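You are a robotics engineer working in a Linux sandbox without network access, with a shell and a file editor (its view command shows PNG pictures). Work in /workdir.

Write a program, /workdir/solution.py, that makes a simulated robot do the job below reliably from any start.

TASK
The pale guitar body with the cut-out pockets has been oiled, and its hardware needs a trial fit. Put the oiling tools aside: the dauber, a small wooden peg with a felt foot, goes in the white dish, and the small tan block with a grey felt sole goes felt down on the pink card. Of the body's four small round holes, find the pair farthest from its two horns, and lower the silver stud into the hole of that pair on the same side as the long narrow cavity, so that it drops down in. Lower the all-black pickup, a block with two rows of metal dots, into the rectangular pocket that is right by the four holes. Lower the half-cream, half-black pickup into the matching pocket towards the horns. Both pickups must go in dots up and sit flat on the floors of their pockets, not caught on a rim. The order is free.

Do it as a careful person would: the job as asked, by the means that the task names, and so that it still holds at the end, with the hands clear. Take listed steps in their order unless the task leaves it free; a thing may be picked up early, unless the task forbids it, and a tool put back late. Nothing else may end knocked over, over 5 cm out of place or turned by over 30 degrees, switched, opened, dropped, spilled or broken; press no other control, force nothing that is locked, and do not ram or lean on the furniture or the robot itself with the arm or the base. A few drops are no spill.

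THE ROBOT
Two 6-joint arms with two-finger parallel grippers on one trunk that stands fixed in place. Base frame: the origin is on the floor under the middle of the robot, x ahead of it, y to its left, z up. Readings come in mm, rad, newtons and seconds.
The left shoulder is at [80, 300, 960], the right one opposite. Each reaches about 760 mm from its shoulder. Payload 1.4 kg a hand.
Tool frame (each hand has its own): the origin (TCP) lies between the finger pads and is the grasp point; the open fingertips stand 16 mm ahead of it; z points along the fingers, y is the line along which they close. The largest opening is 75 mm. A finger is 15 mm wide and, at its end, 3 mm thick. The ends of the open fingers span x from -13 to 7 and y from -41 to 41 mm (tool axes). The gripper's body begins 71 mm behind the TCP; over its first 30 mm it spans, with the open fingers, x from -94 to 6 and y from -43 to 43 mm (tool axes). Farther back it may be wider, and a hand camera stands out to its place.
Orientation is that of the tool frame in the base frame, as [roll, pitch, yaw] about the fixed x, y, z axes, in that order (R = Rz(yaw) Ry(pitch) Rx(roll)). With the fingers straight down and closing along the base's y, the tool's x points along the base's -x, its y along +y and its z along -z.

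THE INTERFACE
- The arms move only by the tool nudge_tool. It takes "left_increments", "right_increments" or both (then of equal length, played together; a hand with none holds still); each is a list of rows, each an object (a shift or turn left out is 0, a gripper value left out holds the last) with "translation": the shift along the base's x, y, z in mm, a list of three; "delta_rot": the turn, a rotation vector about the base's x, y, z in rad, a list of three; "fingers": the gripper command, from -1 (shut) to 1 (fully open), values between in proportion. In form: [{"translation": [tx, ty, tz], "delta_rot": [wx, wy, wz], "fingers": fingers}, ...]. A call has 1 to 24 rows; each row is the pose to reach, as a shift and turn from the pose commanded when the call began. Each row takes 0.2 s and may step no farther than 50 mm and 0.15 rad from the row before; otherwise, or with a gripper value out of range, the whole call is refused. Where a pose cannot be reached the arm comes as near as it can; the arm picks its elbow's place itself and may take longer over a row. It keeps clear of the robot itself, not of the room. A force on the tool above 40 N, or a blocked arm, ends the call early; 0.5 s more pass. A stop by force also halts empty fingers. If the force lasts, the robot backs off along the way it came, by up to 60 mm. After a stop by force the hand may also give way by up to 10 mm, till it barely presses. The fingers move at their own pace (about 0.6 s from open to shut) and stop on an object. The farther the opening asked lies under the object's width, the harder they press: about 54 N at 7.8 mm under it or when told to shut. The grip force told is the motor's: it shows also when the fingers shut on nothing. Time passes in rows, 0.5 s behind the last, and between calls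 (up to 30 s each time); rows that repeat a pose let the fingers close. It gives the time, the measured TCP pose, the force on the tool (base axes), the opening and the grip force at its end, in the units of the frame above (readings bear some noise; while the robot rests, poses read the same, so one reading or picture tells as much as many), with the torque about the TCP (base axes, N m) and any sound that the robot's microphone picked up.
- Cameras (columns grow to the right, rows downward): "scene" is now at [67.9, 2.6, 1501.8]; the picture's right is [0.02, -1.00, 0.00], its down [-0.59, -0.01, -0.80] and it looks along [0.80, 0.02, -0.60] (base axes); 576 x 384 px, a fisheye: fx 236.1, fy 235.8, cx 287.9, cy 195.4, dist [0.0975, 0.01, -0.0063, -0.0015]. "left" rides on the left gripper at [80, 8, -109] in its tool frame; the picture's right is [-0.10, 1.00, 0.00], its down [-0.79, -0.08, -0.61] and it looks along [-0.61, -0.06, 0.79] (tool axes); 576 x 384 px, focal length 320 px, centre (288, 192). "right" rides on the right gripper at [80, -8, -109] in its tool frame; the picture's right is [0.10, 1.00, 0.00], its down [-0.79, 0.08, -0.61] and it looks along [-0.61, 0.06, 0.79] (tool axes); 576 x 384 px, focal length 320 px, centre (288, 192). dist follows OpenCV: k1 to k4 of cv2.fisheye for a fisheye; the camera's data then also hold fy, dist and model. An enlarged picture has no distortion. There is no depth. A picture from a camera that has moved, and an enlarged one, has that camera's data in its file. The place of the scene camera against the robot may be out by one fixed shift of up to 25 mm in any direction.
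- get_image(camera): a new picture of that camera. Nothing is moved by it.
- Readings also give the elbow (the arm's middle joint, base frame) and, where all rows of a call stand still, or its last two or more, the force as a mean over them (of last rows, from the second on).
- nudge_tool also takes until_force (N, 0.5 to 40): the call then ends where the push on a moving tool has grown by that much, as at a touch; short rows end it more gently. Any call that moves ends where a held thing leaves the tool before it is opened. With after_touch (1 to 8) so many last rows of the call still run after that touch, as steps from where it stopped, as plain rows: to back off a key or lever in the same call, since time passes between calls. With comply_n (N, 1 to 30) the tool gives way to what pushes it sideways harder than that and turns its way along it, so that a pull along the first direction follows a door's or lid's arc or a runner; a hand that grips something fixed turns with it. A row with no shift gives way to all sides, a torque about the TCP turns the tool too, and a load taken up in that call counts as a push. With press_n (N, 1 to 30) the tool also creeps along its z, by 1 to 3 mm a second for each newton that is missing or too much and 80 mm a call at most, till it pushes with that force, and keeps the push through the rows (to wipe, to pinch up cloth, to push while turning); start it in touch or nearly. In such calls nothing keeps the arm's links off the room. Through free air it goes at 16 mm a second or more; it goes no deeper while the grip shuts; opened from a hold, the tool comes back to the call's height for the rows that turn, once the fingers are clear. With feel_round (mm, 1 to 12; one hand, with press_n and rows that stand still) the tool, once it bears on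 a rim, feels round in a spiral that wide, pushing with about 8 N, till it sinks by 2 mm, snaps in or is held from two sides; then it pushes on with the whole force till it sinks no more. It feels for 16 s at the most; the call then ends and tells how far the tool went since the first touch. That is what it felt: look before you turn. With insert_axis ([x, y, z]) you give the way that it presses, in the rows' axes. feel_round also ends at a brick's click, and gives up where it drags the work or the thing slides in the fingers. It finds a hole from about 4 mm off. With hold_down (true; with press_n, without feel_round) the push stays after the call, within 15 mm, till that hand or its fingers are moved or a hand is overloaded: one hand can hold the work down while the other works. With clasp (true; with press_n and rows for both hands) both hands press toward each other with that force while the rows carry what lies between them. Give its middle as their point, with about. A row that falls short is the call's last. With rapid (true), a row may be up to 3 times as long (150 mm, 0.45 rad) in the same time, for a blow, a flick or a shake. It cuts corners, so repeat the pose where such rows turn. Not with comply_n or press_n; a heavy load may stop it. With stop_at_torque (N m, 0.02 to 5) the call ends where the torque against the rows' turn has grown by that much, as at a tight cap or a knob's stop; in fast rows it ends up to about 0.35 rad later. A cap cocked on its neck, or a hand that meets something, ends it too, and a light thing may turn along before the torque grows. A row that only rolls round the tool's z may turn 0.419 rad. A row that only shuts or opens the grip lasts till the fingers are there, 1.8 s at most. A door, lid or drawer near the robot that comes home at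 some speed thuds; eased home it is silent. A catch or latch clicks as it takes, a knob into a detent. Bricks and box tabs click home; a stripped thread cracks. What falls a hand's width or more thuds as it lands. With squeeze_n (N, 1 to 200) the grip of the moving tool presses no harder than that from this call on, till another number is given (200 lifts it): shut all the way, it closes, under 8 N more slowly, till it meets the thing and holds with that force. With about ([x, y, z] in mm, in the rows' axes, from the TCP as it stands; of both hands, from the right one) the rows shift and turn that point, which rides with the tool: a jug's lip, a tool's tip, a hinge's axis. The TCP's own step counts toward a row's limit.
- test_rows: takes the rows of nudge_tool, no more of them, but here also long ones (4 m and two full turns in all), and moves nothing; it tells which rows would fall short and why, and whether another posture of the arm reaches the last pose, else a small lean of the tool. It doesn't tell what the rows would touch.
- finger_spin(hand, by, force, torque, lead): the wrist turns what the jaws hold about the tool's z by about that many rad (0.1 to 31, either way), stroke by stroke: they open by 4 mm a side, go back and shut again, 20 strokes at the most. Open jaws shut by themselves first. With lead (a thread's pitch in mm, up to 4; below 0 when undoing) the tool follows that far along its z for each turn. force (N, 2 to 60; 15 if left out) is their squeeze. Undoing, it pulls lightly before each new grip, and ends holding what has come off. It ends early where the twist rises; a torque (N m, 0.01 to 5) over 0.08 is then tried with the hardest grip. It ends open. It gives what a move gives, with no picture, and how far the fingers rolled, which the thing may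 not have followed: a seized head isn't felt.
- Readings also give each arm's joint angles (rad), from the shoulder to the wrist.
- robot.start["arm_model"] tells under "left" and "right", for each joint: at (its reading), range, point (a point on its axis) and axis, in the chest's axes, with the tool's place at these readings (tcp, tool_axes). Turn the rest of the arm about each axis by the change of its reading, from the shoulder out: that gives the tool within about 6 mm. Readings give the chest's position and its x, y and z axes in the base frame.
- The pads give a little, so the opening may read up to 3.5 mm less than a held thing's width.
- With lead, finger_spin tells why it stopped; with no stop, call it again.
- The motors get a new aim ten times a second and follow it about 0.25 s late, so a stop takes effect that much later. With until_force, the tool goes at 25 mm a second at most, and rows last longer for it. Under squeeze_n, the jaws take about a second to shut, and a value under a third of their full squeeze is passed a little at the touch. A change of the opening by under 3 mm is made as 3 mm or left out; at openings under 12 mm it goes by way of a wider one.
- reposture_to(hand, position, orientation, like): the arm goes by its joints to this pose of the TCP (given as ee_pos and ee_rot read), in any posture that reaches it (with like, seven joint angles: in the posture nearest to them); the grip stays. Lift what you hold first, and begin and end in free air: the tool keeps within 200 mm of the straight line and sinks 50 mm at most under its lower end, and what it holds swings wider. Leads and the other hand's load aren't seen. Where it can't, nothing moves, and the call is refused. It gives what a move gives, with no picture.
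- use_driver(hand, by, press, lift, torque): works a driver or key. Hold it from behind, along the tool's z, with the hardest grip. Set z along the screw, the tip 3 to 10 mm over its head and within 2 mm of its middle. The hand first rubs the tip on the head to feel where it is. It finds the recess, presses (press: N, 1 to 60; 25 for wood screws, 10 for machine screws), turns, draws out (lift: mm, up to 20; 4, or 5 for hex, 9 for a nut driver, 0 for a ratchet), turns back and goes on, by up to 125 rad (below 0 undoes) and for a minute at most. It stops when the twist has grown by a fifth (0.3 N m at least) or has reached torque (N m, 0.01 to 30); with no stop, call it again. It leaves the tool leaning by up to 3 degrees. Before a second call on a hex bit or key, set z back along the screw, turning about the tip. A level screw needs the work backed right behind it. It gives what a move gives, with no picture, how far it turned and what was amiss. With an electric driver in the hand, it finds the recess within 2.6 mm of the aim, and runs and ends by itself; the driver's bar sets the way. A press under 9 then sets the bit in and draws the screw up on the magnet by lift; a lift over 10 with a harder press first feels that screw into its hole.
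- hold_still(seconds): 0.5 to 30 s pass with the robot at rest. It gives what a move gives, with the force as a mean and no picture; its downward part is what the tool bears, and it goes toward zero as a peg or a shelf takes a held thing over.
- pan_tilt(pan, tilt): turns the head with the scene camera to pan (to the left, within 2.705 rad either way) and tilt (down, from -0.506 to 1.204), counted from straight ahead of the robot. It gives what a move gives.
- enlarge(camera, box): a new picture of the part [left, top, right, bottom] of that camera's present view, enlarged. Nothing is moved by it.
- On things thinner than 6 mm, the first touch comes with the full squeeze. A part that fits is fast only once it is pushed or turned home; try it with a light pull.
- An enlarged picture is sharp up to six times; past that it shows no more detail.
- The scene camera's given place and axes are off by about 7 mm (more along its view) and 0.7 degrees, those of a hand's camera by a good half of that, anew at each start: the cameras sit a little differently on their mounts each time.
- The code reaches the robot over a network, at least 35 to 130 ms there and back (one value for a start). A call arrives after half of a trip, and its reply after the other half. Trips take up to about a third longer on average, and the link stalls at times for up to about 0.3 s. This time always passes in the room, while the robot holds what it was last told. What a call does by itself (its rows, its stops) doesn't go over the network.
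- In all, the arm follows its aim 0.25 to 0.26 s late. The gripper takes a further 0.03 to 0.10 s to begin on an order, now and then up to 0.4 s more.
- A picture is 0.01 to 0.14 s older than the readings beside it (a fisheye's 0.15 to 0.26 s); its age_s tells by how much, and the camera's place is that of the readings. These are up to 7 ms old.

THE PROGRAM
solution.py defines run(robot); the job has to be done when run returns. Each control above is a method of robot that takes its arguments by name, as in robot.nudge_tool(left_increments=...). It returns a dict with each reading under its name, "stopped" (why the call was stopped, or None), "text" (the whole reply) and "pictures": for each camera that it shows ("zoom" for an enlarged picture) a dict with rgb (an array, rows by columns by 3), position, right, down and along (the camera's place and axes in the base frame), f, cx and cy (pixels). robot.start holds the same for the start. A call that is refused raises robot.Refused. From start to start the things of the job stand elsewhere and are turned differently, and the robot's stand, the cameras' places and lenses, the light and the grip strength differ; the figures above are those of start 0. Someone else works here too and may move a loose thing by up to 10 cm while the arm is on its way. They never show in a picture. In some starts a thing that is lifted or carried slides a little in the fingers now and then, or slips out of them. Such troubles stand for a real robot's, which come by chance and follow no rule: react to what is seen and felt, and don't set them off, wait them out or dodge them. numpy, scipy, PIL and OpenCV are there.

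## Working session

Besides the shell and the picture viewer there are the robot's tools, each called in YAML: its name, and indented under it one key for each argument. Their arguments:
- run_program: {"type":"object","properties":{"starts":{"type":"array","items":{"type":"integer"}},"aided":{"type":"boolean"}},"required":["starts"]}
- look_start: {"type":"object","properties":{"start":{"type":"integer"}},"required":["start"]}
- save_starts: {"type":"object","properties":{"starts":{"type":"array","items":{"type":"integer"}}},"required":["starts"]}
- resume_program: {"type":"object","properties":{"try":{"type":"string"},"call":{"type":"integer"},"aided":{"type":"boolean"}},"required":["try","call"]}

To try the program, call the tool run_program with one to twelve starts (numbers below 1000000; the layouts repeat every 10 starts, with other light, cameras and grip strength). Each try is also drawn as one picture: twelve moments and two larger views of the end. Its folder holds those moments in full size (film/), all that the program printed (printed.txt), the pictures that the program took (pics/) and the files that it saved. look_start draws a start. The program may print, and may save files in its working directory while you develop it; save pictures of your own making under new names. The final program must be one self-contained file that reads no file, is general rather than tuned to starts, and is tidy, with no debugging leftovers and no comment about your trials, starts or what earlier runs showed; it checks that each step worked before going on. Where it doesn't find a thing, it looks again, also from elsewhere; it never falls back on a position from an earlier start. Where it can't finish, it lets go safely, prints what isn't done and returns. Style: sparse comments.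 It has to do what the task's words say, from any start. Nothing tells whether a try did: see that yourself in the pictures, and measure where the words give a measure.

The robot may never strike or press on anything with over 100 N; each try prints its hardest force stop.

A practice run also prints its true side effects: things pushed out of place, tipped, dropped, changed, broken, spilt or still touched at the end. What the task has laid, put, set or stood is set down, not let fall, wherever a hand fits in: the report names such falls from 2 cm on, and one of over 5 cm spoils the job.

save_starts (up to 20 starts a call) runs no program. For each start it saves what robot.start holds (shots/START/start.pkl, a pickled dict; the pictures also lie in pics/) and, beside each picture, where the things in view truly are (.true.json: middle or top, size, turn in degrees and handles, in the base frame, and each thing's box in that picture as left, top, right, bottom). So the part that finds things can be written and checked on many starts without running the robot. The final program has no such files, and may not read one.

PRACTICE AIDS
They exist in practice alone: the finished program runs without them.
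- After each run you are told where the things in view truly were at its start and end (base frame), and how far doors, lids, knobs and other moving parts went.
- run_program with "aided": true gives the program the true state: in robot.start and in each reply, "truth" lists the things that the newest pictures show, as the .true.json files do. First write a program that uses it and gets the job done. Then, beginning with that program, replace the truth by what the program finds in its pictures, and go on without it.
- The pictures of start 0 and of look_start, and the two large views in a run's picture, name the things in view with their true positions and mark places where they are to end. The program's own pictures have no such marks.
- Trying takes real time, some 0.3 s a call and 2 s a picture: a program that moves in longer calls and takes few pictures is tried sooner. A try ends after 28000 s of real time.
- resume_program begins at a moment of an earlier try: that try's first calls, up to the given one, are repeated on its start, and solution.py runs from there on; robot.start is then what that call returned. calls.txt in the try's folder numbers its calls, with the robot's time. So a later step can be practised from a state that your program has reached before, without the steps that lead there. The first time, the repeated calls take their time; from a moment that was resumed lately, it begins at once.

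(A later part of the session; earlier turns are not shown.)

run_program:
  starts: [0]
  aided: true

```text
start 0: the program ran to its end; ended at 5 s after 11 calls; force stops 0; side effects: none; picture: runs/002_start0/film.png
truly, at the start (base frame, mm): lower tailpiece hole top [572.0, 28.0, 916.0], turned -15.0 degrees; felt oil dauber middle [614.0, -163.0, 943.0], turned -90.0 degrees; white oil dish middle [670.0, -356.0, 918.0], turned 178.0 degrees; felt waxing block middle [580.0, 140.0, 958.0], turned -90.0 degrees; build card middle [491.0, 444.0, 901.0], turned -108.0 degrees; black pickup middle [562.0, 267.0, 910.0], turned 22.0 degrees; bridge pickup pocket top [613.0, -55.0, 924.0], turned -90.0 degrees; cream striped pickup middle [510.0, -270.0, 910.0], turned -90.0 degrees; neck pickup pocket top [614.0, -153.0, 924.0], turned -90.0 degrees; tool drawer middle [650.0, 370.0, 740.0], slid to 0.0 (shut 0.0, open 360.0); hardware drawer middle [650.0, -410.0, 740.0], slid to 0.0 (shut 0.0, open 360.0); drilled stud holder middle [755.0, -400.0, 911.0], turned -108.0 degrees; guitar body middle [619.0, -56.0, 921.0], turned -90.0 degrees; clamp drawer middle [650.0, -20.0, 740.0], slid to 0.0 (shut 0.0, open 360.0)
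truly, at the end (base frame, mm): bridge stud middle [600.0, -250.0, 918.0], turned -90.0 degrees; lower tailpiece hole top [572.0, 28.0, 916.0], turned -15.0 degrees; felt oil dauber middle [614.0, -163.0, 943.0], turned -90.0 degrees; white oil dish middle [670.0, -356.0, 918.0], turned 178.0 degrees; felt waxing block middle [580.0, 140.0, 958.0], turned -90.0 degrees; build card middle [491.0, 444.0, 901.0], turned -108.0 degrees; black pickup middle [562.0, 267.0, 910.0], turned 22.0 degrees; bridge pickup pocket top [613.0, -55.0, 924.0], turned -90.0 degrees; cream striped pickup middle [510.0, -270.0, 910.0], turned -90.0 degrees; neck pickup pocket top [614.0, -153.0, 924.0], turned -90.0 degrees
truly, parts that move: tool drawer slides from 0 (shut) to 360 (open) mm: 0 at the start, 0 to 0 on the way, 0 at the end; hardware drawer slides from 0 (shut) to 360 (open) mm: 0 at the start, 0 to 0 on the way, 0 at the end; clamp drawer slides from 0 (shut) to 360 (open) mm: 0 at the start, 0 to 0 on the way, 0 at the end
 array([-0.7521,  0.0012, -0.6591]), 'along': array([ 0.6591, -0.001 , -0.7521]), 'f': 1374.5, 'cx': 469.7, 'cy': 368.9, 'age_s': 0.186, 'rgb': (576, 576, 3)}
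3.40 times; it has an f, cx and cy of its own {'position': array([ 5.4000e+01, -1.0000e-01,  1.4788e+03]), 'right': array([-0.0016, -1.    ,  0.    ]), 'down': array([-0.7521,  0.0012, -0.6591]), 'along': array([ 0.6591, -0.001 , -0.7521]), 'f': 803.8, 'cx': 657.3, 'cy': 277.3, 'age_s': 0.166, 'rgb': (576, 576, 3)}
3.33 times; it has an f, cx and cy of its own {'position': array([ 5.4000e+01, -1.0000e-01,  1.4788e+03]), 'right': array([-0.0016, -1.    ,  0.    ]), 'down': array([-0.7521,  0.0012, -0.6591]), 'along': array([ 0.6591, -0.001 , -0.7521]), 'f': 785.4, 'cx': -107.6, 'cy': 277.6, 'age_s': 0.179, 'rgb': (576, 576, 3)}
{'stopped': None, 'text': 'right hand would fall short: row 1 (row 1: joint 4 at its end (1 is at the shoulder); short by 570.0 mm and 0.0 rad; no clear posture reaches the last pose from here)', 'right hand would fall short': 'row 1 (row 1: joint 4 at its end (1 is at the shoulder); short by 570.0 mm and 0.0 rad; no clear posture reaches the last pose from here)', 'truth': [{'name': 'bridge stud', 'centre': [600.0, -250.0, 918.0], 'size': [13.0, 13.0, 36.0], 'yaw': -90.0, 'tilt': 0, 'foot_top_z': [900.0, 937.0]}, {'name': 'lower tailpiece hole', 'top': [572.0, 28.0, 916.0], 'size': [10.0, 10.0], 'yaw': -15.0}, {'name': 'felt oil dauber', 'centre': [614.0, -163.0, 943.0], 'size': [28.0, 27.0, 64.0], 'yaw': -90.0, 'tilt': 0, 'foot_top_z': [911.0, 975.0]}, {'name': 'white oil dish', 'centre': [670.0, -356.0, 918.0], 'size': [74.0, 72.0, 37.0], 'yaw': 178.0, 'tilt': 0, 'foot_top_z': [900.0, 937.0]}, {'name': 'felt waxing block', 'centre': [580.0, 140.0, 958.0], 'size': [60.0, 40.0, 32.0], 'yaw': -90.0, 'tilt': 0, 'foot_top_z': [942.0, 974.0]}, {'name': 'build card', 'centre': [491.0, 444.0, 901.0], 'size': [127.0, 76.0, 2.0], 'yaw': -108.0, 'tilt': 0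, 'foot_top_z': [900.0, 902.0]}, {'name': 'black pickup', 'centre': [562.0, 267.0, 910.0], 'size': [34.0, 67.0, 20.0], 'yaw': 22.0, 'tilt': 0, 'foot_top_z': [900.0, 919.0]}, {'name': 'bridge pickup pocket', 'top': [613.0, -55.0, 924.0], 'size': [38.0, 72.0], 'yaw': -90.0}, {'name': 'cream striped pickup', 'centre': [510.0, -270.0, 910.0], 'size': [34.0, 67.0, 20.0], 'yaw': -90.0, 'tilt': 0, 'foot_top_z': [900.0, 919.0]}, {'name': 'neck pickup pocket', 'top': [614.0, -153.0, 924.0], 'size': [38.0, 72.0], 'yaw': -90.0}], 'pictures': {}}
```

```bash
cd /workdir; ls -R runs/002_start0 | head -60; head -c 3500 runs/002_start0/printed.txt; cat runs/002_start0/calls.txt
```

```text
runs/002_start0:
calls.txt
film
film.png
log.pkl
pics
printed.txt
solution.py

runs/002_start0/film:
00_0s.png
01_0s.png
02_0s.png
03_4s.png
04_4s.png
05_4s.png
06_4s.png
07_4s.png
08_4s.png
09_5s.png
10_5s.png
11_5s.png

runs/002_start0/pics:
000_left.json
000_left.png
000_right.json
000_right.png
000_scene.json
000_scene.png
004_scene.json
004_scene.png
005_zoom.json
005_zoom.png
006_zoom.json
006_zoom.png
007_zoom.json
007_zoom.png
008_zoom.json
008_zoom.png
009_zoom.json
009_zoom.png
010_zoom.json
010_zoom.png
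/workdir/runs/002_start0 ['.link', 'solution.py', 'printed.txt', 'pics'] True
['Refused', 'start']
time_s: 1.4
left_ee_pos: [395.8, 302.7, 1008.7]
left_ee_rot: [-3.135, 0.011, -3.141]
left_contact_force: [-7.5, 0.4, -3.1]
left_moment: [0.01, -0.07, -0.02]
left_finger_gap: 74.9
left_gripper_force: 0.0
left_joint angles: [-0.01, 0.431, 0.0, 1.183, 1.518, 1.564, -0.01]
left_elbow: [189.9, 300.9, 1200.1]
right_ee_pos: [394.7, -302.7, 1003.9]
right_ee_rot: [-3.135, -0.002, -3.14]
right_contact_force: [-5.8, -0.8, -3.9]
right_moment: [-0.04, -0.1, 0.03]
right_finger_gap: 74.9
right_gripper_force: 0.1
right_joint angles: [-0.003, 0.433, 0.0, 1.203, 1.51, 1.578, -0.005]
right_elbow: [191.0, -300.0, 1199.9]
left joints allow a turn about the tool's z of: [2.094, -2.094]
right joints allow a turn about the tool's z of: [2.094, -2.094]
chest position: [-0.0, 0.1, 960.0]
chest axes: [[1.0, 0.0, 0.0], [0.0, 1.0, 0.0], [0.0, 0.0, 1.0]]
head pan, tilt: [0.023, 0.637]
dict_keys(['stopped', 'text', 'time_s', 'left_ee_pos', 'left_ee_rot', 'left_contact_force', 'left_moment', 'left_finger_gap', 'left_gripper_force', 'left_joint angles', 'left_elbow', 'right_ee_pos', 'right_ee_rot', 'right_contact_force', 'right_moment', 'right_finger_gap', 'right_gripper_force', 'right_joint angles', 'right_elbow', "left joints allow a turn about the tool's z of", "right joints allow a turn about the tool's z of", 'chest position', 'chest axes', 'head pan, tilt', 'truth', 'pictures']) dict_keys([])
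time_s: 3.0
left_ee_pos: [285.2, 484.0, 1026.9]
left_ee_rot: [3.138, 0.004, -3.138]
left_contact_force: [4.8, 2.4, 1.8]
left_moment: [0.03, 0.02, 0.03]
left_finger_gap: 74.9
left_gripper_force: 0.1
left_joint angles: [-0.599, 0.222, 0.0, 1.391, 1.525, 1.573, -0.595]
left_elbow: [124.2, 344.1, 1218.0]
left hand out of reach, approached as far as the arm can: row 5 (row 5: joint 4 at its end (1 is at the shoulder); short by 24.0 mm and 0.0 rad)
right_ee_pos: [271.9, -502.2, 1027.7]
right_ee_rot: [-3.131, -0.005, 3.14]
right_contact_force: [-4.1, 3.7, -4.1]
right_moment: [-0.06, -0.02, -0.09]
right_finger_gap: 74.9
right_gripper_force: 0.2
right_joint angles: [-0.663, 0.223, 0.0, 1.388, 1.529, 1.583, -0.661]
right_elbow: [122.0, -347.9, 1217.0]
left joints allow a turn about the tool's z of: [1.396, -2.793]
right joints allow a turn about the tool's z of: [0.175, -1.396]
chest position: [-0.0, 0.2, 960.0]
chest axes: [[1.0, 0.0, 0.0], [0.0, 1.0, 0.0], [0.0, 0.0, 1.0]]
head pan, tilt: [0.023, 0.637]
time_s: 4.2
left_ee_pos: [285.3, 483.6, 1026.9]
left_ee_rot: [3.138, 0.002, -3.138]
left_contact_force: [2.7, 1.7, 1.1]
left_moment: [0.03, 0.02, 0.02]
left_finger_gap: 74.9
left_gripper_force: 0.1
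left_joint angles: [-0.599, 0.222, 0.0, 1.391, 1.525, 1.573, -0.595]
left_elbow: [124.2, 344.1, 1218.0]
right_ee_pos: [271.4, -502.8, 1028.0]
right_ee_rot: [-3.129, -0.005, 3.138]
right_contact_force: [-1.4, 1.4, -2.6]
right_moment: [-0.06, 0.01, -0.04]
right_finger_gap: 74.9
right_gripper_force: 0.1
right_joint angles: [-0.665, 0.223, 0.0, 1.388, 1.529, 1.583, -0.661]
right_elbow: [122.0, -347.9, 1217.0]
chest position: [-0.0, 0.1, 960.0]
chest axes: [[1.0, 0.0, 0.0], [0.0, 1.0, 0.0], [0.0, 0.0, 1.0]]
head pan, tilt: [-0.002, 0.852] dict_keys([])
taken dict_keys(['stopped', 'text', 'taken', 'truth', 'pictures'])
1.74 times; it has an f, cx and cy of its own {'position': array([ 5.4000e+01, -1.0000e-01,  1.4788e+03]), 'right': array([-0.0016, -1.    ,  0.    ]), 'down': array([-0.7521,  0.0011 1.4 s nudge_tool
2 3.0 s nudge_tool
3 4.2 s pan_tilt
4 4.2 s get_image
5 4.3 s enlarge
6 4.4 s enlarge
7 4.5 s enlarge
8 4.6 s enlarge
9 4.7 s enlarge
10 4.7 s enlarge
11 4.8 s test_rows
```

View /workdir/runs/002_start0/pics/004_scene.png

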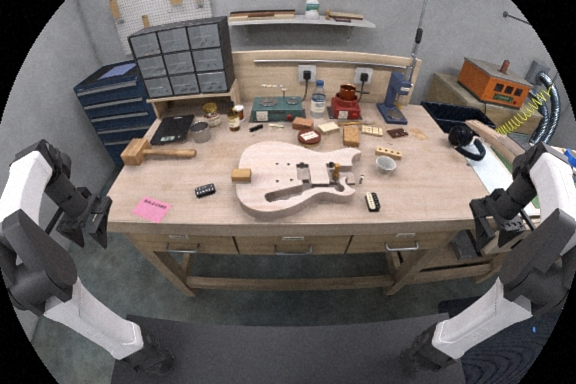

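View /workdir/runs/002_start0/pics/006_zoom.png

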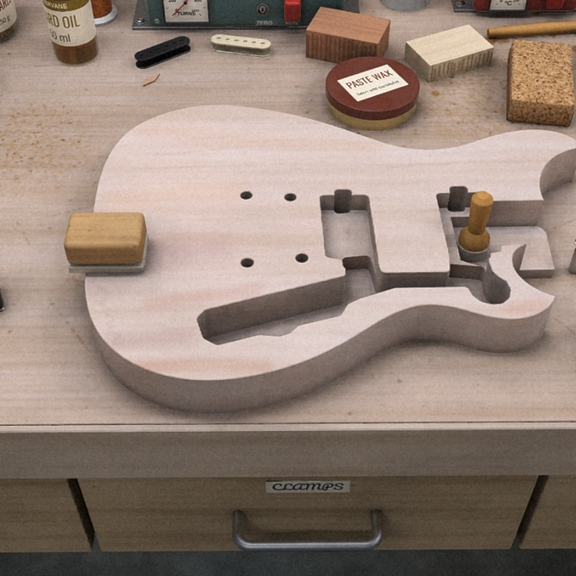

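View /workdir/runs/002_start0/pics/007_zoom.png

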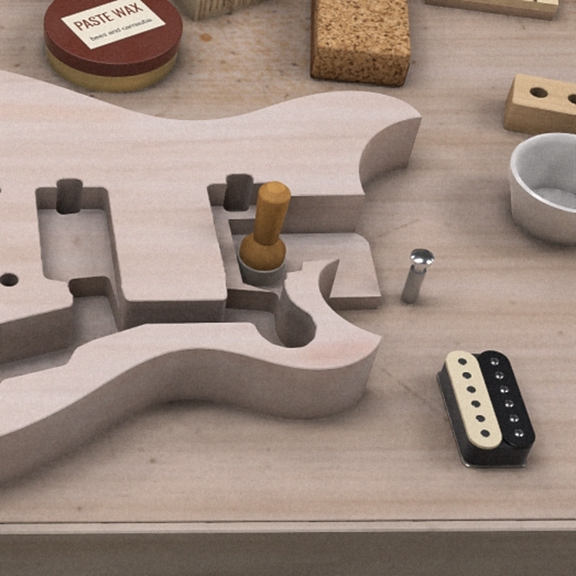

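View /workdir/runs/002_start0/film.png

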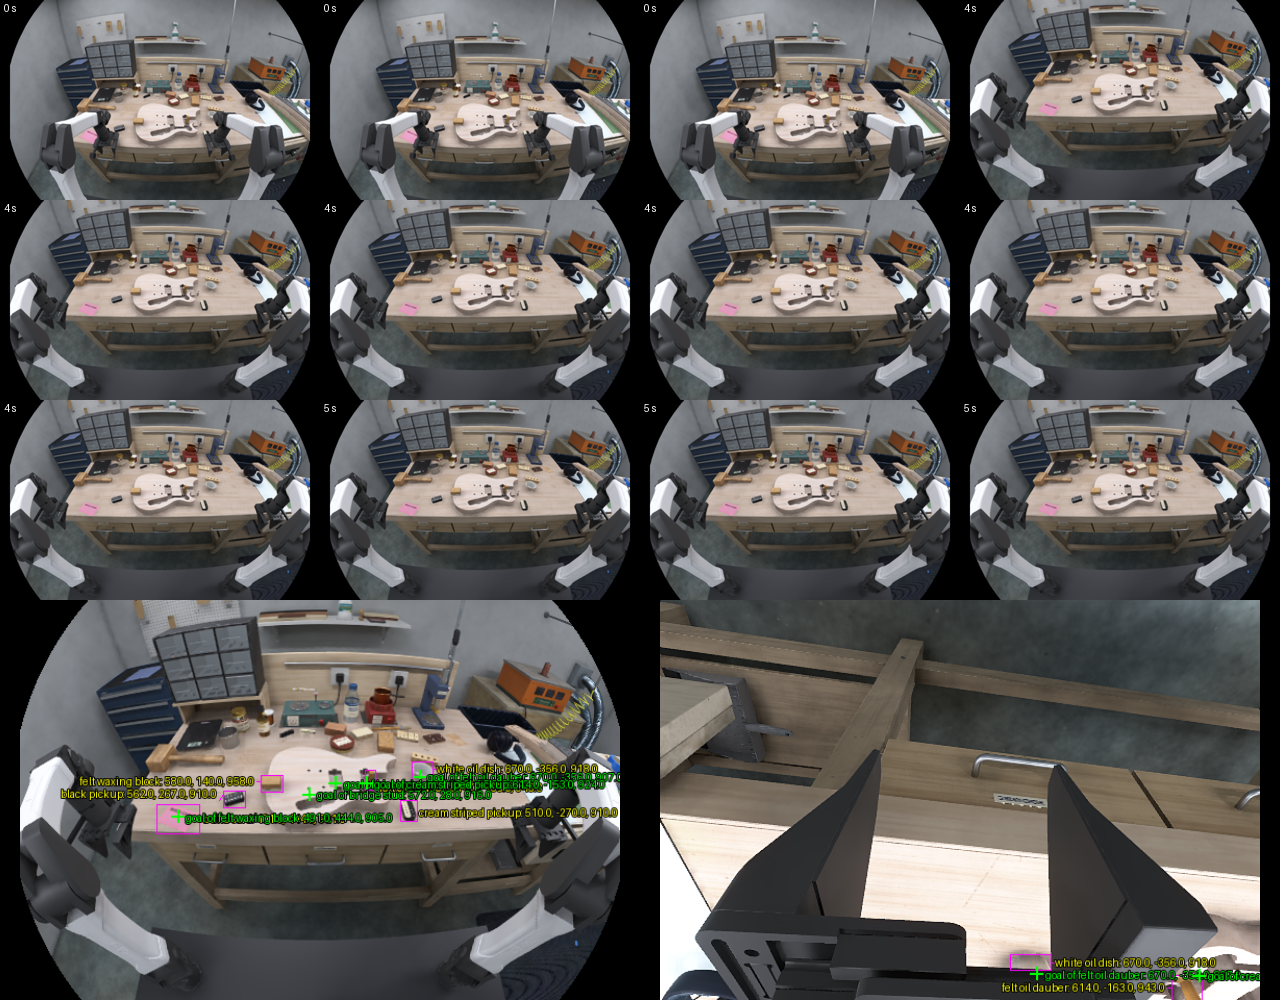

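```bash
mkdir -p /workdir/dev; cd /workdir/dev; cat > kin0.py <<'EOF'
import numpy as np, pickle
from scipy.spatial.transform import Rotation as Rot
st=pickle.load(open('/workdir/shots/0/start.pkl','rb'))
AM=st['arm_model']
def rotm(a,t):
    a=np.asarray(a,float); a=a/np.linalg.norm(a)
    K=np.array([[0,-a[2],a[1]],[a[2],0,-a[0]],[-a[1],a[0],0]])
    return np.eye(3)+np.sin(t)*K+(1-np.cos(t))*K@K
class Kin:
    def __init__(s,m):
        idx=[0,1,3,4,5,6]
        s.at=np.array(m['at'])[idx]; s.rng=np.array(m['range'])[idx]
        s.pt=np.array(m['point'])[idx]+[0,0,960]; s.ax=np.array(m['axis'])[idx]
        s.tcp=np.array(m['tcp'])+[0,0,960]; s.R=np.array(m['tool_axes']).T
    def fk(s,q,jac=False):
        R=np.eye(3);t=np.zeros(3);A=[];P=[]
        for i in range(6):
            A.append(R@s.ax[i]);P.append(R@s.pt[i]+t)
            r=rotm(s.ax[i],q[i]-s.at[i])
            t=t+R@(s.pt[i]-r@s.pt[i]);R=R@r
        p=R@s.tcp+t;Rt=R@s.R
        if not jac: return p,Rt
        A=np.array(A);P=np.array(P)
        return p,Rt,np.vstack([np.cross(A,p-P).T,A.T*200])
    def ik(s,p,R,q0):
        q=np.array(q0,float)
        lo=s.rng[:,0].copy();hi=s.rng[:,1].copy();lo[2]=0.26
        for it in range(60):
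            pp,RR,J=s.fk(q,True)
            e=np.r_[p-pp,200*Rot.from_matrix(R@RR.T).as_rotvec()]
            if np.linalg.norm(e)<0.2: return q,True
            dq=np.linalg.solve(J.T@J+25*np.eye(6),J.T@e)
            dq*=min(1,0.4/np.abs(dq).max())
            q=np.clip(q+dq,lo,hi)
        return q,False
def ori(psi,th):
    psi=np.radians(psi);th=np.radians(th)
    z=np.array([np.sin(th)*np.cos(psi),np.sin(th)*np.sin(psi),-np.cos(th)])
    y=np.array([-np.sin(psi),np.cos(psi),0])
    return np.c_[np.cross(y,z),y,z]
if __name__=='__main__':
    K=Kin(AM['right'])
    for z in (950,):
      print('z',z,'rows delta, cols theta')
      ths=[-40,-30,-20,-10,0,10,20,30,35,40,45,50,55]
      print('     ',' '.join('%4d'%t for t in ths))
      for d in (0,15,30,45,60,75,90,105,120):
        row=[]
        for th in ths:
            best=0;q=K.at.copy();q[5]=-np.radians(d)*0
            for r in range(300,760,5):
                q2,ok=K.ik(np.array([60+r,-300,z]),ori(d,th),q)
                if ok: best=r;q=q2
                elif best: break
            row.append(best)
        print('%4d '%d,' '.join('%4d'%t for t in row))
EOF
time python3 kin0.py
```

```text
z 950 rows delta, cols theta
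       -40  -30  -20  -10    0   10   20   30   35   40   45   50   55
   0     0    0    0  345  415  475  520  565  590  615  635  660  680
  15     0    0    0  345  415  475  520  565  585  610  630  650  675
  30     0    0    0  360  420  470  515  555  575  595  615  635  655
  45     0    0  315  375  425  470  505  540  555  575  590  605  625
  60     0    0  355  400  435  465  495  520  530  540  555  565  575
  75   315  365  400  425  445  460  475  490  495  500  505  510  515
  90   430  445  450  455  455  455  450  440  435  420  405  375    0
 105   520  510  500  485  470  445  415  370    0    0    0    0    0
 120   580  565  540  515  480  315    0    0    0    0    0    0    0
real	0m55.501s
user	0m55.148s
sys	0m0.179s
```

```bash
cd /workdir/dev; cat > ex.py <<'EOF'
import numpy as np, pickle, time
from scipy.spatial.transform import Rotation as Rot
from kin0 import Kin, ori, rotm
class Ex:
    def __init__(s,robot):
        s.r=robot; s.log=[]; s.last=robot.start
        am=robot.start.get('arm_model') or pickle.load(open('/workdir/shots/0/start.pkl','rb'))['arm_model']
        s.K={h:Kin(am[h]) for h in ('left','right')}
        s.cmd={h:s.pose(h) for h in s.K}
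    def pose(s,h):
        return np.array(s.last[h+'_ee_pos']),Rot.from_euler('xyz',s.last[h+'_ee_rot']).as_matrix()
    def q(s,h): return np.array(s.last[h+'_joint angles'])[[0,1,3,4,5,6]]
    def call(s,name,tag='',**k):
        r=getattr(s.r,name)(**k)
        if 'left_ee_pos' in r: s.last=r
        s.log.append(dict(name=name,tag=tag,k=k,r=r,state=s.last,cmd=dict(s.cmd)))
        return r
    def rows(s,h,poses,fingers=None,tag='',**k):
        for i in range(0,len(poses),24):
            p0,R0=s.cmd[h]; rows=[]
            for p,R in poses[i:i+24]:
                row={'translation':list(map(float,p-p0)),'delta_rot':list(map(float,Rot.from_matrix(R@R0.T).as_rotvec()))}
                if fingers is not None: row['fingers']=fingers
                rows.append(row)
            s.cmd[h]=poses[i:i+24][-1]
            r=s.call('nudge_tool',tag,**{h+'_increments':rows},**k)
            for l in r['text'].split('\n'):
                if 'reach' in l or 'stop' in l: print('!!',l)
        return r
    def joint(s,h,p,R,fingers=None):
        K=s.K[h]; q0,ok=K.ik(*s.cmd[h],s.q(h)); q1,ok=K.ik(np.array(p,float),R,q0)
        if not ok: print('IK fail',p)
        n=1
        while True:
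            ps=[K.fk(q0+(q1-q0)*t) for t in np.linspace(0,1,n+1)]
            if all(np.linalg.norm(a[0]-b[0])<35 and Rot.from_matrix(a[1]@b[1].T).magnitude()<0.12 for a,b in zip(ps,ps[1:])): break
            n+=1
        return s.rows(h,ps[1:],fingers)
    def line(s,h,p,R=None,step=25,fingers=None,**k):
        p0,R0=s.cmd[h]; R=R0 if R is None else R; p=np.array(p,float)
        w=Rot.from_matrix(R@R0.T).as_rotvec()
        n=int(max(np.linalg.norm(p-p0)/step,np.linalg.norm(w)/0.1))+1
        return s.rows(h,[(p0+(p-p0)*i/n,Rot.from_rotvec(w*i/n).as_matrix()@R0) for i in range(1,n+1)],fingers,**k)
    def show(s,h,tag=''):
        p,R=s.pose(h);pc,Rc=s.cmd[h]
        print(tag,h,'t',s.last['time_s'],'p',p,'err',np.round(p-pc,1),'rot',np.round(np.degrees(Rot.from_matrix(R@Rc.T).as_rotvec()),2),'F',s.last[h+'_contact_force'],'q',s.q(h),'gap',s.last[h+'_finger_gap'],s.last['stopped'])
    def pic(s,cam,box=None,tag=''):
        if box is None: return s.call('get_image',tag,camera=cam)['pictures'][cam]
        return s.call('enlarge',tag,camera=cam,box=[int(b) for b in box])['pictures']['zoom']
    def park(s):
        for h,sg in (('left',1),('right',-1)):
            s.line(h,s.cmd[h][0]+[-15,0,110])
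            s.joint(h,[300,sg*560,1100],ori(sg*48,35))
    def save(s): pickle.dump(s.log,open('log.pkl','wb'))
EOF
cat > ../solution.py <<'EOF'
import sys; sys.path.insert(0,'/workdir/dev')
from ex import *
def run(robot):
    e=Ex(robot)
    e.park()
    e.call('pan_tilt',pan=0,tilt=0.85)
    e.pic('scene')
    # look down on the guitar with the right hand
    e.joint('right',[420,-200,1060],ori(15,15)); e.show('right')
    e.pic('right')
    e.joint('right',[560,-100,1050],ori(15,40)); e.show('right')
    e.pic('right'); e.pic('scene',[250,110,394,254])
    e.joint('right',[585,-55,1000],ori(0,45)); e.show('right')
    e.pic('right'); e.pic('scene',[250,110,394,254])
    e.joint('left',[450,150,1060],ori(-50,35)); e.show('left')
    e.pic('left')
    e.joint('left',[500,130,1020],ori(-80,50)); e.show('left')
    e.pic('left'); e.pic('left',[192,96,384,288])
    # friction tests
    for ax in range(3):
        for d in [1]*8+[-1]*14+[1]*6:
            p=e.cmd['right'][0].copy(); p[ax]+=d*1.5
            e.line('right',p); e.show('right','ax%d %+d'%(ax,d))
    e.save()
EOF
```

```text
(no output)
```

run_program:
  starts: [0]

```text
start 0: the program ran to its end; ended at 86 s after 103 calls; force stops 0; side effects: none; picture: runs/003_start0/film.png
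truly, at the start (base frame, mm): lower tailpiece hole top [572.0, 28.0, 916.0], turned -15.0 degrees; felt oil dauber middle [614.0, -163.0, 943.0], turned -90.0 degrees; white oil dish middle [670.0, -356.0, 918.0], turned 178.0 degrees; felt waxing block middle [580.0, 140.0, 958.0], turned -90.0 degrees; build card middle [491.0, 444.0, 901.0], turned -108.0 degrees; black pickup middle [562.0, 267.0, 910.0], turned 22.0 degrees; bridge pickup pocket top [613.0, -55.0, 924.0], turned -90.0 degrees; cream striped pickup middle [510.0, -270.0, 910.0], turned -90.0 degrees; neck pickup pocket top [614.0, -153.0, 924.0], turned -90.0 degrees; tool drawer middle [650.0, 370.0, 740.0], slid to 0.0 (shut 0.0, open 360.0); hardware drawer middle [650.0, -410.0, 740.0], slid to 0.0 (shut 0.0, open 360.0); drilled stud holder middle [755.0, -400.0, 911.0], turned -108.0 degrees; guitar body middle [619.0, -56.0, 921.0], turned -90.0 degrees; clamp drawer middle [650.0, -20.0, 740.0], slid to 0.0 (shut 0.0, open 360.0)
truly, at the end (base frame, mm): bridge stud middle [600.0, -250.0, 918.0], turned -90.0 degrees; lower tailpiece hole top [572.0, 28.0, 916.0], turned -15.0 degrees; felt oil dauber middle [614.0, -163.0, 943.0], turned -90.0 degrees; white oil dish middle [670.0, -356.0, 918.0], turned 178.0 degrees; felt waxing block middle [580.0, 140.0, 958.0], turned -90.0 degrees; build card middle [491.0, 444.0, 901.0], turned -108.0 degrees; black pickup middle [562.0, 267.0, 910.0], turned 22.0 degrees; bridge pickup pocket top [613.0, -55.0, 924.0], turned -90.0 degrees; cream striped pickup middle [510.0, -270.0, 910.0], turned -90.0 degrees; neck pickup pocket top [614.0, -153.0, 924.0], turned -90.0 degrees; guitar body middle [619.0, -56.0, 921.0], turned -90.0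 degrees; clamp drawer middle [650.0, -20.0, 740.0], slid to 0.0 (shut 0.0, open 360.0); wax tin lid middle [842.0, -92.0, 920.0], turned -62.0 degrees; sanding block middle [858.0, -267.0, 915.0], turned -10.0 degrees; wood paring middle [795.0, 294.0, 901.0], turned -20.0 degrees; rough heel block middle [937.0, -72.0, 917.0], turned 70.0 degrees
truly, parts that move: tool drawer slides from 0 (shut) to 360 (open) mm: 0 at the start, 0 to 0 on the way, 0 at the end; hardware drawer slides from 0 (shut) to 360 (open) mm: 0 at the start, 0 to 0 on the way, 0 at the end; clamp drawer slides from 0 (shut) to 360 (open) mm: 0 at the start, 0 to 0 on the way, 0 at the end
.27  0.48  0.23] F [-4.5, -3.4, -1.4] q [0.508 0.803 0.745 0.885 1.92  0.372] gap 74.9 None
ax2 -1 right t 75.7 p [ 584.5  -56.  1003.6] err [-0.5 -1.   0.6] rot [-0.19  0.31  0.19] F [8.1, 4.4, 3.2] q [0.508 0.801 0.749 0.878 1.92  0.372] gap 74.9 None
ax2 -1 right t 76.5 p [584.3 -56.8 999. ] err [-0.7 -1.8 -2.5] rot [-0.35  0.6   0.14] F [4.8, 1.5, 1.9] q [0.508 0.801 0.764 0.869 1.92  0.372] gap 74.9 None
ax2 -1 right t 77.2 p [584.1 -56.2 997. ] err [-0.9 -1.2 -3. ] rot [-0.36  0.71  0.26] F [5.8, 2.9, 1.6] q [0.508 0.801 0.773 0.862 1.92  0.372] gap 74.9 None
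ax2 -1 right t 78.0 p [584.5 -56.4 993.5] err [-0.5 -1.4 -5. ] rot [-0.44  0.77  0.18] F [8.6, 5.2, 3.2] q [0.506 0.801 0.787 0.85  1.92  0.372] gap 74.9 None
ax2 -1 right t 78.7 p [584.2 -55.7 991.8] err [-0.8 -0.7 -5.2] rot [-0.52  0.83  0.21] F [7.2, 2.9, 1.3] q [0.508 0.801 0.792 0.845 1.92  0.372] gap 74.9 None
ax2 -1 right t 79.5 p [584.9 -55.9 989.8] err [-0.1 -0.9 -5.7] rot [-0.52  0.83  0.1 ] F [11.1, 6.4, 3.1] q [0.508 0.799 0.803 0.836 1.92  0.372] gap 74.9 None
ax2 -1 right t 80.3 p [585.  -55.7 985.8] err [ 0.  -0.7 -8.2] rot [-0.48  0.88  0.25] F [8.4, 5.1, 2.4] q [0.508 0.799 0.819 0.824 1.92  0.372] gap 74.9 None
ax2 -1 right t 81.0 p [584.8 -55.4 984.5] err [-0.2 -0.4 -8. ] rot [-0.48  0.88  0.25] F [12.1, 8.2, 2.8] q [0.508 0.796 0.829 0.815 1.92  0.372] gap 74.9 None
ax2 -1 right t 81.8 p [584.1 -55.9 982.1] err [-0.9 -0.9 -8.9] rot [-0.65  1.11  0.21] F [6.4, 3.6, 2.0] q [0.508 0.794 0.841 0.81  1.92  0.372] gap 74.9 None
ax2 +1 right t 82.5 p [584.2 -55.8 983.1] err [-0.8 -0.8 -9.4] rot [-0.56  1.    0.23] F [-6.0, -3.9, -4.5] q [0.508 0.794 0.836 0.812 1.92  0.372] gap 74.9 None
ax2 +1 right t 83.3 p [585.4 -55.  989.6] err [ 0.4  0.  -4.4] rot [-0.27  0.37  0.22] F [-2.3, -1.6, -2.2] q [0.51  0.796 0.815 0.822 1.92  0.374] gap 74.9 None
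ax2 +1 right t 84.1 p [585.5 -55.  990.4] err [ 0.5  0.  -5.1] rot [-0.19  0.37  0.19] F [-2.7, -1.5, -2.7] q [0.508 0.796 0.812 0.824 1.92  0.372] gap 74.9 None
ax2 +1 right t 84.8 p [586.  -55.5 995.3] err [ 1.  -0.5 -1.7] rot [-0.07  0.08  0.25] F [-4.1, -2.9, -3.0] q [0.508 0.796 0.792 0.836 1.92  0.372] gap 74.9 None
ax2 +1 right t 85.6 p [585.9 -55.6 998.2] err [ 0.9 -0.6 -0.3] rot [-0.07  0.08  0.14] F [-6.4, -4.2, -3.6] q [0.508 0.796 0.782 0.845 1.92  0.372] gap 74.9 None
ax2 +1 right t 86.3 p [585.7 -55.9 999. ] err [ 0.7 -0.9 -1. ] rot [-0.07  0.03  0.14] F [-4.3, -3.3, -3.6] q [0.508 0.796 0.778 0.848 1.92  0.372] gap 74.9 None
```

```bash
cd /workdir; cut -c1-150 runs/003_start0/printed.txt | sed 's/right t/t/' | head -75; cat > dev/mont.py <<'EOF'
import sys,cv2,numpy as np
def mont(files,out,cols=3,h=None):
    ims=[cv2.imread(f) if isinstance(f,str) else f for f in files]
    if h: ims=[cv2.resize(i,None,fx=h/i.shape[0],fy=h/i.shape[0],interpolation=cv2.INTER_AREA) for i in ims]
    H=max(i.shape[0] for i in ims);W=max(i.shape[1] for i in ims)
    rows=(len(ims)+cols-1)//cols
    M=np.zeros((rows*H,min(cols,len(ims))*W,3),np.uint8)
    for k,i in enumerate(ims):
        M[k//cols*H:k//cols*H+i.shape[0],k%cols*W:k%cols*W+i.shape[1]]=i
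        if isinstance(files[k],str): cv2.putText(M,files[k].split('/')[-1][:-4],(k%cols*W+4,k//cols*H+14),0,0.45,(0,255,255),1)
    cv2.imwrite(out,M)
if __name__=='__main__':
    mont(sys.argv[3:],sys.argv[1],int(sys.argv[2]))
EOF
ls runs/003_start0/pics/*.png; python3 dev/mont.py m.png 3 runs/003_start0/pics/0[01][0-9]_{right,left,zoom}.png
```

```text
 t 12.5 p [ 420.1 -197.6 1059.7] err [ 0.2  2.4 -0.2] rot [ 0.3  -0.76  0.24] F [-2.8, -0.4, -1.8] q [0.276 0.384 1.026 1.456 1.571 0.01 ] gap 7
 t 14.5 p [ 557.1 -100.7 1052.4] err [-2.9 -0.7  2.4] rot [-0.06  0.11  0.31] F [-11.4, -6.0, -6.8] q [0.4   0.667 0.747 1.035 1.655 0.101] gap 
 t 15.9 p [ 583.2  -56.4 1006.4] err [-1.8 -1.4  6.4] rot [ 0.39 -0.32  0.59] F [-2.6, -1.2, 0.5] q [0.506 0.775 0.792 0.848 1.913 0.368] gap 74
 left t 19.6 p [ 446.6  151.  1059.5] err [-3.3  1.  -0.4] rot [0.04 0.39 0.22] F [-6.7, 1.0, -4.0] q [ 0.288  0.25   1.283  1.087  1.25  -0.492] gap 
 left t 21.6 p [ 497.9  129.6 1023. ] err [-2.  -0.4  3. ] rot [ 0.47 -0.43  0.41] F [-1.0, -1.0, -0.3] q [ 0.175  0.508  1.138  1.101  0.778 -1.052] 
ax0 +1 t 22.5 p [ 584.8  -56.1 1002.7] err [-1.7 -1.1  2.7] rot [0.22 0.03 0.49] F [-6.4, -3.5, -3.3] q [0.506 0.787 0.782 0.85  1.913 0.368] ga
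ax0 +1 t 23.2 p [ 586.8  -54.6 1004.7] err [-1.2  0.4  4.7] rot [ 0.43 -0.37  0.52] F [-9.4, -6.9, -2.9] q [0.506 0.798 0.761 0.855 1.913 0.368]
ax0 +1 t 24.2 p [ 587.9  -53.9 1004.2] err [-1.6  1.1  4.2] rot [ 0.35 -0.37  0.44] F [-12.8, -7.5, -4.9] q [0.506 0.806 0.744 0.862 1.915 0.37 
ax0 +1 t 25.0 p [ 590.2  -54.1 1003.8] err [-0.8  0.9  3.8] rot [ 0.3  -0.37  0.34] F [-6.6, -3.7, -2.5] q [0.504 0.824 0.716 0.874 1.916 0.37 ]
ax0 +1 t 25.7 p [ 592.1  -53.3 1004.3] err [-0.4  1.7  4.3] rot [ 0.3  -0.37  0.34] F [-12.7, -7.8, -5.3] q [0.504 0.841 0.682 0.89  1.916 0.37 
ax0 +1 t 26.5 p [ 593.3  -53.5 1004.7] err [-0.7  1.5  4.7] rot [ 0.3  -0.37  0.22] F [-6.9, -3.3, -2.8] q [0.503 0.846 0.672 0.894 1.916 0.37 ]
ax0 +1 t 27.4 p [ 594.1  -53.4 1003.9] err [-1.4  1.6  3.9] rot [ 0.3  -0.37  0.22] F [-12.6, -7.8, -5.2] q [0.503 0.855 0.658 0.899 1.916 0.37 
ax0 +1 t 28.1 p [ 596.2  -53.6 1004.3] err [-0.8  1.4  4.3] rot [ 0.38 -0.49  0.07] F [-7.6, -4.8, -3.8] q [0.501 0.869 0.63  0.911 1.916 0.368]
ax0 -1 t 28.9 p [ 594.9  -53.9 1000.1] err [-0.6  1.1  0.1] rot [0.06 0.03 0.1 ] F [4.8, 3.0, 1.7] q [0.501 0.866 0.649 0.904 1.916 0.37 ] gap 7
ax0 -1 t 29.6 p [595.  -54.1 999.9] err [ 1.   0.9 -0.1] rot [0.06 0.03 0.1 ] F [2.8, 2.7, 1.4] q [0.501 0.866 0.651 0.904 1.916 0.368] gap 74.9
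ax0 -1 t 30.4 p [592.5 -54.9 991. ] err [ 0.   0.1 -9. ] rot [-0.48  1.11  0.14] F [6.0, 4.6, 3.2] q [0.503 0.864 0.681 0.897 1.916 0.37 ] gap 7
ax0 -1 t 31.1 p [590.9 -55.4 991.2] err [-0.1 -0.4 -8.8] rot [-0.52  1.    0.1 ] F [7.0, 4.8, 1.9] q [0.503 0.852 0.702 0.888 1.916 0.37 ] gap 7
ax0 -1 t 31.9 p [589.4 -56.1 991.5] err [-0.1 -1.1 -8.5] rot [-0.52  1.    0.1 ] F [12.0, 6.8, 4.0] q [0.503 0.838 0.724 0.878 1.916 0.37 ] gap 
ax0 -1 t 32.7 p [587.8 -56.  991. ] err [-0.2 -1.  -9. ] rot [-0.57  1.17  0.23] F [6.6, 3.5, 2.4] q [0.504 0.831 0.74  0.873 1.916 0.37 ] gap 7
ax0 -1 t 33.4 p [586.2 -55.9 990.8] err [-0.3 -0.9 -9.2] rot [-0.61  1.05  0.25] F [7.9, 3.7, 2.0] q [0.506 0.819 0.761 0.864 1.916 0.37 ] gap 7
ax0 -1 t 34.2 p [585.3 -56.5 990.2] err [ 0.3 -1.5 -9.8] rot [-0.61  1.17  0.25] F [6.9, 4.4, 3.1] q [0.506 0.81  0.778 0.855 1.916 0.37 ] gap 7
ax0 -1 t 35.0 p [584.1 -57.1 990.6] err [ 0.6 -2.1 -9.4] rot [-0.61  1.17  0.25] F [6.8, 3.0, 1.7] q [0.506 0.803 0.792 0.85  1.916 0.37 ] gap 7
ax0 -1 t 35.7 p [582.4 -56.8 991.4] err [ 0.4 -1.8 -8.6] rot [-0.61  1.17  0.25] F [9.8, 6.0, 4.1] q [0.508 0.796 0.801 0.848 1.918 0.372] gap 7
ax0 -1 t 36.6 p [580.9 -57.  991.8] err [ 0.4 -2.  -8.2] rot [-0.61  1.11  0.19] F [6.7, 4.0, 2.1] q [0.51  0.785 0.817 0.841 1.918 0.372] gap 7
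ax0 -1 t 37.3 p [580.1 -56.8 991.3] err [ 1.1 -1.8 -8.7] rot [-0.57  1.17  0.35] F [9.5, 4.7, 2.7] q [0.51  0.78  0.827 0.838 1.918 0.374] gap 7
ax0 -1 t 38.1 p [578.  -56.1 990.5] err [ 0.5 -1.1 -9.5] rot [-0.65  1.17  0.27] F [6.7, 3.9, 1.0] q [0.513 0.773 0.843 0.831 1.922 0.375] gap 7
ax0 -1 t 38.9 p [576.5 -56.2 991. ] err [ 0.5 -1.2 -9. ] rot [-0.57  1.17  0.35] F [7.1, 3.7, 2.2] q [0.515 0.763 0.859 0.826 1.923 0.377] gap 7
ax0 +1 t 39.7 p [576.5 -56.1 990.8] err [-1.  -1.1 -9.2] rot [-0.65  1.17  0.27] F [0.5, -0.7, -1.3] q [0.515 0.764 0.857 0.826 1.923 0.377] gap
ax0 +1 t 40.4 p [577.5 -56.1 992.9] err [-1.5 -1.1 -7.1] rot [-0.44  0.88  0.29] F [-2.2, -2.0, -2.1] q [0.515 0.764 0.85  0.827 1.923 0.377] ga
ax0 +1 t 41.2 p [579.3 -55.9 997.7] err [-1.2 -0.9 -2.3] rot [-0.15  0.31  0.17] F [-5.7, -3.1, -2.3] q [0.513 0.766 0.836 0.829 1.922 0.377] ga
ax0 +1 t 41.9 p [ 580.8  -55.8 1001.7] err [-1.2 -0.8  1.7] rot [ 0.06 -0.09  0.15] F [-5.3, -3.1, -2.7] q [0.511 0.766 0.822 0.833 1.922 0.377]
ax0 +1 t 42.7 p [ 582.4  -55.7 1004.8] err [-1.1 -0.7  4.8] rot [ 0.22 -0.32  0.02] F [-7.2, -4.7, -2.8] q [0.51  0.773 0.803 0.843 1.922 0.377]
ax0 +1 t 43.4 p [ 584.3  -54.7 1005.3] err [-0.7  0.3  5.3] rot [ 0.3  -0.37  0.1 ] F [-9.6, -6.4, -4.1] q [0.511 0.785 0.777 0.853 1.922 0.377]
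ax1 +1 t 44.2 p [ 584.7  -53.3 1005.2] err [-0.3  0.2  5.2] rot [ 0.3  -0.37  0.1 ] F [-6.8, -4.6, -2.3] q [0.511 0.792 0.764 0.859 1.923 0.377]
ax1 +1 t 45.0 p [ 585.6  -52.6 1004.3] err [ 0.6 -0.6  4.3] rot [ 0.3  -0.37  0.22] F [-7.5, -3.5, -2.0] q [0.513 0.801 0.754 0.86  1.923 0.377]
ax1 +1 t 45.7 p [ 585.6  -51.5 1004.2] err [ 0.6 -1.   4.2] rot [ 0.26 -0.37  0.24] F [-6.9, -4.6, -2.4] q [0.515 0.805 0.749 0.862 1.923 0.377]
ax1 +1 t 46.5 p [ 585.9  -50.3 1004.3] err [ 0.9 -1.3  4.3] rot [ 0.22 -0.32  0.26] F [-8.1, -6.0, -3.5] q [0.517 0.815 0.728 0.874 1.923 0.379]
ax1 +1 t 47.3 p [ 586.5  -49.6 1005. ] err [ 1.5 -2.1  5. ] rot [ 0.22 -0.43  0.19] F [-6.0, -4.6, -3.3] q [0.517 0.822 0.712 0.883 1.923 0.379]
ax1 +1 t 48.0 p [ 586.5  -47.  1005.4] err [ 1.5 -1.   5.4] rot [ 0.3  -0.43  0.27] F [-10.6, -7.3, -4.7] q [0.52  0.831 0.696 0.89  1.927 0.382
ax1 +1 t 48.8 p [ 585.5  -45.9 1005.3] err [ 0.5 -1.4  5.3] rot [ 0.3  -0.43  0.27] F [-7.3, -4.9, -3.0] q [0.524 0.829 0.698 0.892 1.929 0.384]
ax1 +1 t 49.5 p [ 585.4  -43.8 1004.9] err [ 0.4 -0.8  4.9] rot [ 0.3  -0.43  0.22] F [-6.3, -5.2, -2.8] q [0.527 0.838 0.684 0.897 1.93  0.387]
ax1 -1 t 50.3 p [ 585.8  -44.5 1005.7] err [0.8 0.  5.7] rot [ 0.34 -0.43  0.26] F [2.8, 1.8, 2.4] q [0.525 0.836 0.686 0.897 1.93  0.387] gap 7
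ax1 -1 t 51.1 p [584.6 -45.6 998.4] err [-0.4  0.4 -1.6] rot [-0.15  0.31  0.17] F [3.0, 2.7, 1.1] q [0.525 0.834 0.71  0.888 1.93  0.387] gap 7
ax1 -1 t 51.8 p [584.9 -47.1 998.3] err [-0.1  0.4 -1.7] rot [-0.15  0.31  0.06] F [8.3, 5.0, 3.5] q [0.524 0.834 0.71  0.888 1.93  0.387] gap 7
ax1 -1 t 52.6 p [584.9 -47.8 997.1] err [-0.1  1.2 -2.9] rot [-0.23  0.49 -0.02] F [8.4, 6.0, 3.1] q [0.522 0.834 0.714 0.888 1.93  0.386] gap 7
ax1 -1 t 53.4 p [585.6 -49.4 996.3] err [ 0.6  1.1 -3.7] rot [-0.27  0.6  -0.18] F [7.3, 4.6, 3.2] q [0.518 0.834 0.717 0.887 1.93  0.386] gap 7
ax1 -1 t 54.1 p [585.9 -51.7 994.2] err [ 0.9  0.3 -5.8] rot [-0.43  0.71 -0.34] F [12.7, 9.3, 4.4] q [0.515 0.831 0.73  0.881 1.93  0.384] gap 
ax1 -1 t 54.9 p [584.4 -53.  992.1] err [-0.6  0.5 -7.9] rot [-0.48  0.89 -0.26] F [7.0, 4.8, 2.2] q [0.515 0.82  0.756 0.869 1.93  0.384] gap 7
ax1 -1 t 55.6 p [584.7 -54.2 991.5] err [-0.3  0.8 -8.5] rot [-0.56  0.89 -0.34] F [6.9, 4.0, 1.4] q [0.513 0.819 0.761 0.866 1.929 0.382] gap 7
ax1 -1 t 56.4 p [584.4 -55.9 991.8] err [-0.6  0.6 -8.2] rot [-0.56  0.89 -0.34] F [8.4, 4.8, 3.0] q [0.51  0.808 0.778 0.857 1.927 0.38 ] gap 7
ax1 -1 t 57.1 p [584.8 -57.3 992. ] err [-0.2  0.7 -8. ] rot [-0.56  0.89 -0.23] F [5.8, 4.1, 1.1] q [0.506 0.808 0.777 0.859 1.925 0.377] gap 7
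ax1 -1 t 57.9 p [584.4 -58.5 992.7] err [-0.6  1.  -7.3] rot [-0.56  0.89 -0.34] F [7.8, 5.3, 1.7] q [0.504 0.799 0.791 0.852 1.925 0.377] gap 7
ax1 -1 t 58.7 p [585.1 -59.8 992.2] err [ 0.1  1.2 -7.8] rot [-0.56  0.89 -0.23] F [5.8, 4.9, 2.4] q [0.503 0.799 0.794 0.848 1.923 0.374] gap 7
ax1 -1 t 59.4 p [584.4 -61.9 991.8] err [-0.6  0.6 -8.2] rot [-0.64  0.88 -0.31] F [-3.7, -2.1, -3.0] q [0.499 0.789 0.812 0.841 1.92  0.372] ga
ax1 -1 t 60.3 p [584.8 -62.5 992.2] err [-0.2  1.5 -7.8] rot [-0.56  0.89 -0.23] F [9.7, 6.6, 3.1] q [0.497 0.789 0.812 0.84  1.92  0.37 ] gap 7
ax1 +1 t 61.1 p [584.9 -62.5 992.1] err [-0.1  0.  -7.9] rot [-0.56  0.89 -0.23] F [-2.4, -0.6, -2.2] q [0.497 0.789 0.812 0.841 1.92  0.37 ] ga
ax1 +1 t 61.8 p [584.2 -61.  992.2] err [-0.8  0.  -7.8] rot [-0.56  0.88 -0.17] F [-5.8, -2.9, -3.0] q [0.501 0.789 0.812 0.841 1.92  0.37 ] ga
ax1 +1 t 62.7 p [585.4 -60.9 994.7] err [ 0.4 -1.4 -5.3] rot [-0.43  0.6  -0.22] F [-7.4, -4.6, -5.5] q [0.499 0.789 0.803 0.841 1.92  0.37 ] ga
ax1 +1 t 63.4 p [585.4 -59.9 996.3] err [ 0.4 -1.9 -3.7] rot [-0.27  0.43 -0.06] F [-2.9, -1.9, -1.9] q [0.501 0.789 0.799 0.841 1.92  0.37 ] ga
ax1 +1 t 64.2 p [ 585.4  -58.3 1000.4] err [ 0.4 -1.8  0.4] rot [-0.15  0.14 -0.06] F [-4.4, -2.7, -2.6] q [0.503 0.791 0.784 0.85  1.92  0.37 ]
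ax1 +1 t 65.0 p [ 584.9  -56.8 1001.6] err [-0.1 -1.8  1.6] rot [0.02 0.03 0.23] F [-4.7, -2.7, -2.2] q [0.506 0.791 0.78  0.852 1.92  0.372] ga
ax2 +1 t 65.7 p [ 584.5  -56.7 1002.9] err [-0.5 -1.7  1.4] rot [0.02 0.03 0.23] F [-2.9, -2.5, -2.1] q [0.506 0.791 0.775 0.857 1.92  0.372] ga
ax2 +1 t 66.5 p [ 584.4  -56.9 1005.6] err [-0.6 -1.9  2.6] rot [ 0.02 -0.09  0.11] F [1.3, 0.5, -0.2] q [0.508 0.789 0.766 0.864 1.92  0.372] g
ax2 +1 t 67.3 p [ 583.7  -56.3 1006.6] err [-1.3 -1.3  2.1] rot [0.02 0.03 0.23] F [-12.5, -9.0, -5.8] q [0.508 0.791 0.757 0.873 1.92  0.372] g
ax2 +1 t 68.1 p [ 584.2  -56.5 1009.3] err [-0.8 -1.5  3.3] rot [ 0.14 -0.26  0.24] F [-5.4, -4.6, -2.4] q [0.508 0.791 0.749 0.878 1.92  0.372]
ax2 +1 t 68.9 p [ 585.2  -56.2 1012.9] err [ 0.2 -1.2  5.4] rot [ 0.22 -0.49  0.14] F [-6.6, -4.2, -3.3] q [0.508 0.801 0.721 0.892 1.92  0.372]
ax2 +1 t 69.6 p [ 584.4  -56.1 1013.1] err [-0.6 -1.1  4.1] rot [ 0.14 -0.37  0.18] F [-6.6, -4.1, -2.3] q [0.508 0.801 0.717 0.897 1.92  0.372]
ax2 +1 t 70.4 p [ 584.7  -55.9 1014.7] err [-0.3 -0.9  4.2] rot [ 0.22 -0.37  0.26] F [-8.3, -4.7, -4.1] q [0.508 0.805 0.703 0.906 1.92  0.372]
ax2 +1 t 71.2 p [ 583.9  -56.4 1015.4] err [-1.1 -1.4  3.4] rot [ 0.14 -0.32  0.24] F [-6.2, -4.2, -2.5] q [0.508 0.805 0.698 0.915 1.92  0.372]
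ax2 -1 t 71.9 p [ 584.   -56.5 1015.4] err [-1.  -1.5  4.9] rot [ 0.14 -0.32  0.24] F [-0.9, -1.0, 0.4] q [0.508 0.805 0.7   0.913 1.92  0.372] 
ax2 -1 t 72.7 p [ 583.9  -56.4 1014.7] err [-1.1 -1.4  5.7] rot [ 0.06 -0.2   0.15] F [1.1, 0.5, 1.7] q [0.508 0.805 0.703 0.911 1.92  0.372] ga
ax2 -1 t 73.4 p [ 583.7  -56.6 1009.8] err [-1.3 -1.6  2.3] rot [-0.07  0.08  0.25] F [2.7, 1.0, 1.6] q [0.508 0.803 0.721 0.899 1.92  0.372] ga
ax2 -1 t 74.2 p [ 583.6  -56.3 1006.8] err [-1.4 -1.3  0.8] rot [-0.23  0.31  0.15] F [5.4, 1.6, 3.4] q [0.508 0.803 0.731 0.894 1.92  0.372] ga
ax2 -1 t 75.0 p [ 583.4  -56.6 1003.1] err [-1.6 -1.6 -1.4] rot [-0.27  0.48  0.23] F [-4.5, -3.4, -1.4] q [0.508 0.803 0.745 0.885 1.92  0.372]
ax2 -1 t 75.7 p [ 584.5  -56.  1003.6] err [-0.5 -1.   0.6] rot [-0.19  0.31  0.19] F [8.1, 4.4, 3.2] q [0.508 0.801 0.749 0.878 1.92  0.372] ga
runs/003_start0/pics/000_left.png
runs/003_start0/pics/000_right.png
runs/003_start0/pics/000_scene.png
runs/003_start0/pics/007_scene.png
runs/003_start0/pics/009_right.png
runs/003_start0/pics/012_right.png
runs/003_start0/pics/013_zoom.png
runs/003_start0/pics/015_right.png
runs/003_start0/pics/016_zoom.png
runs/003_start0/pics/019_left.png
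runs/003_start0/pics/021_left.png
runs/003_start0/pics/022_zoom.png
```

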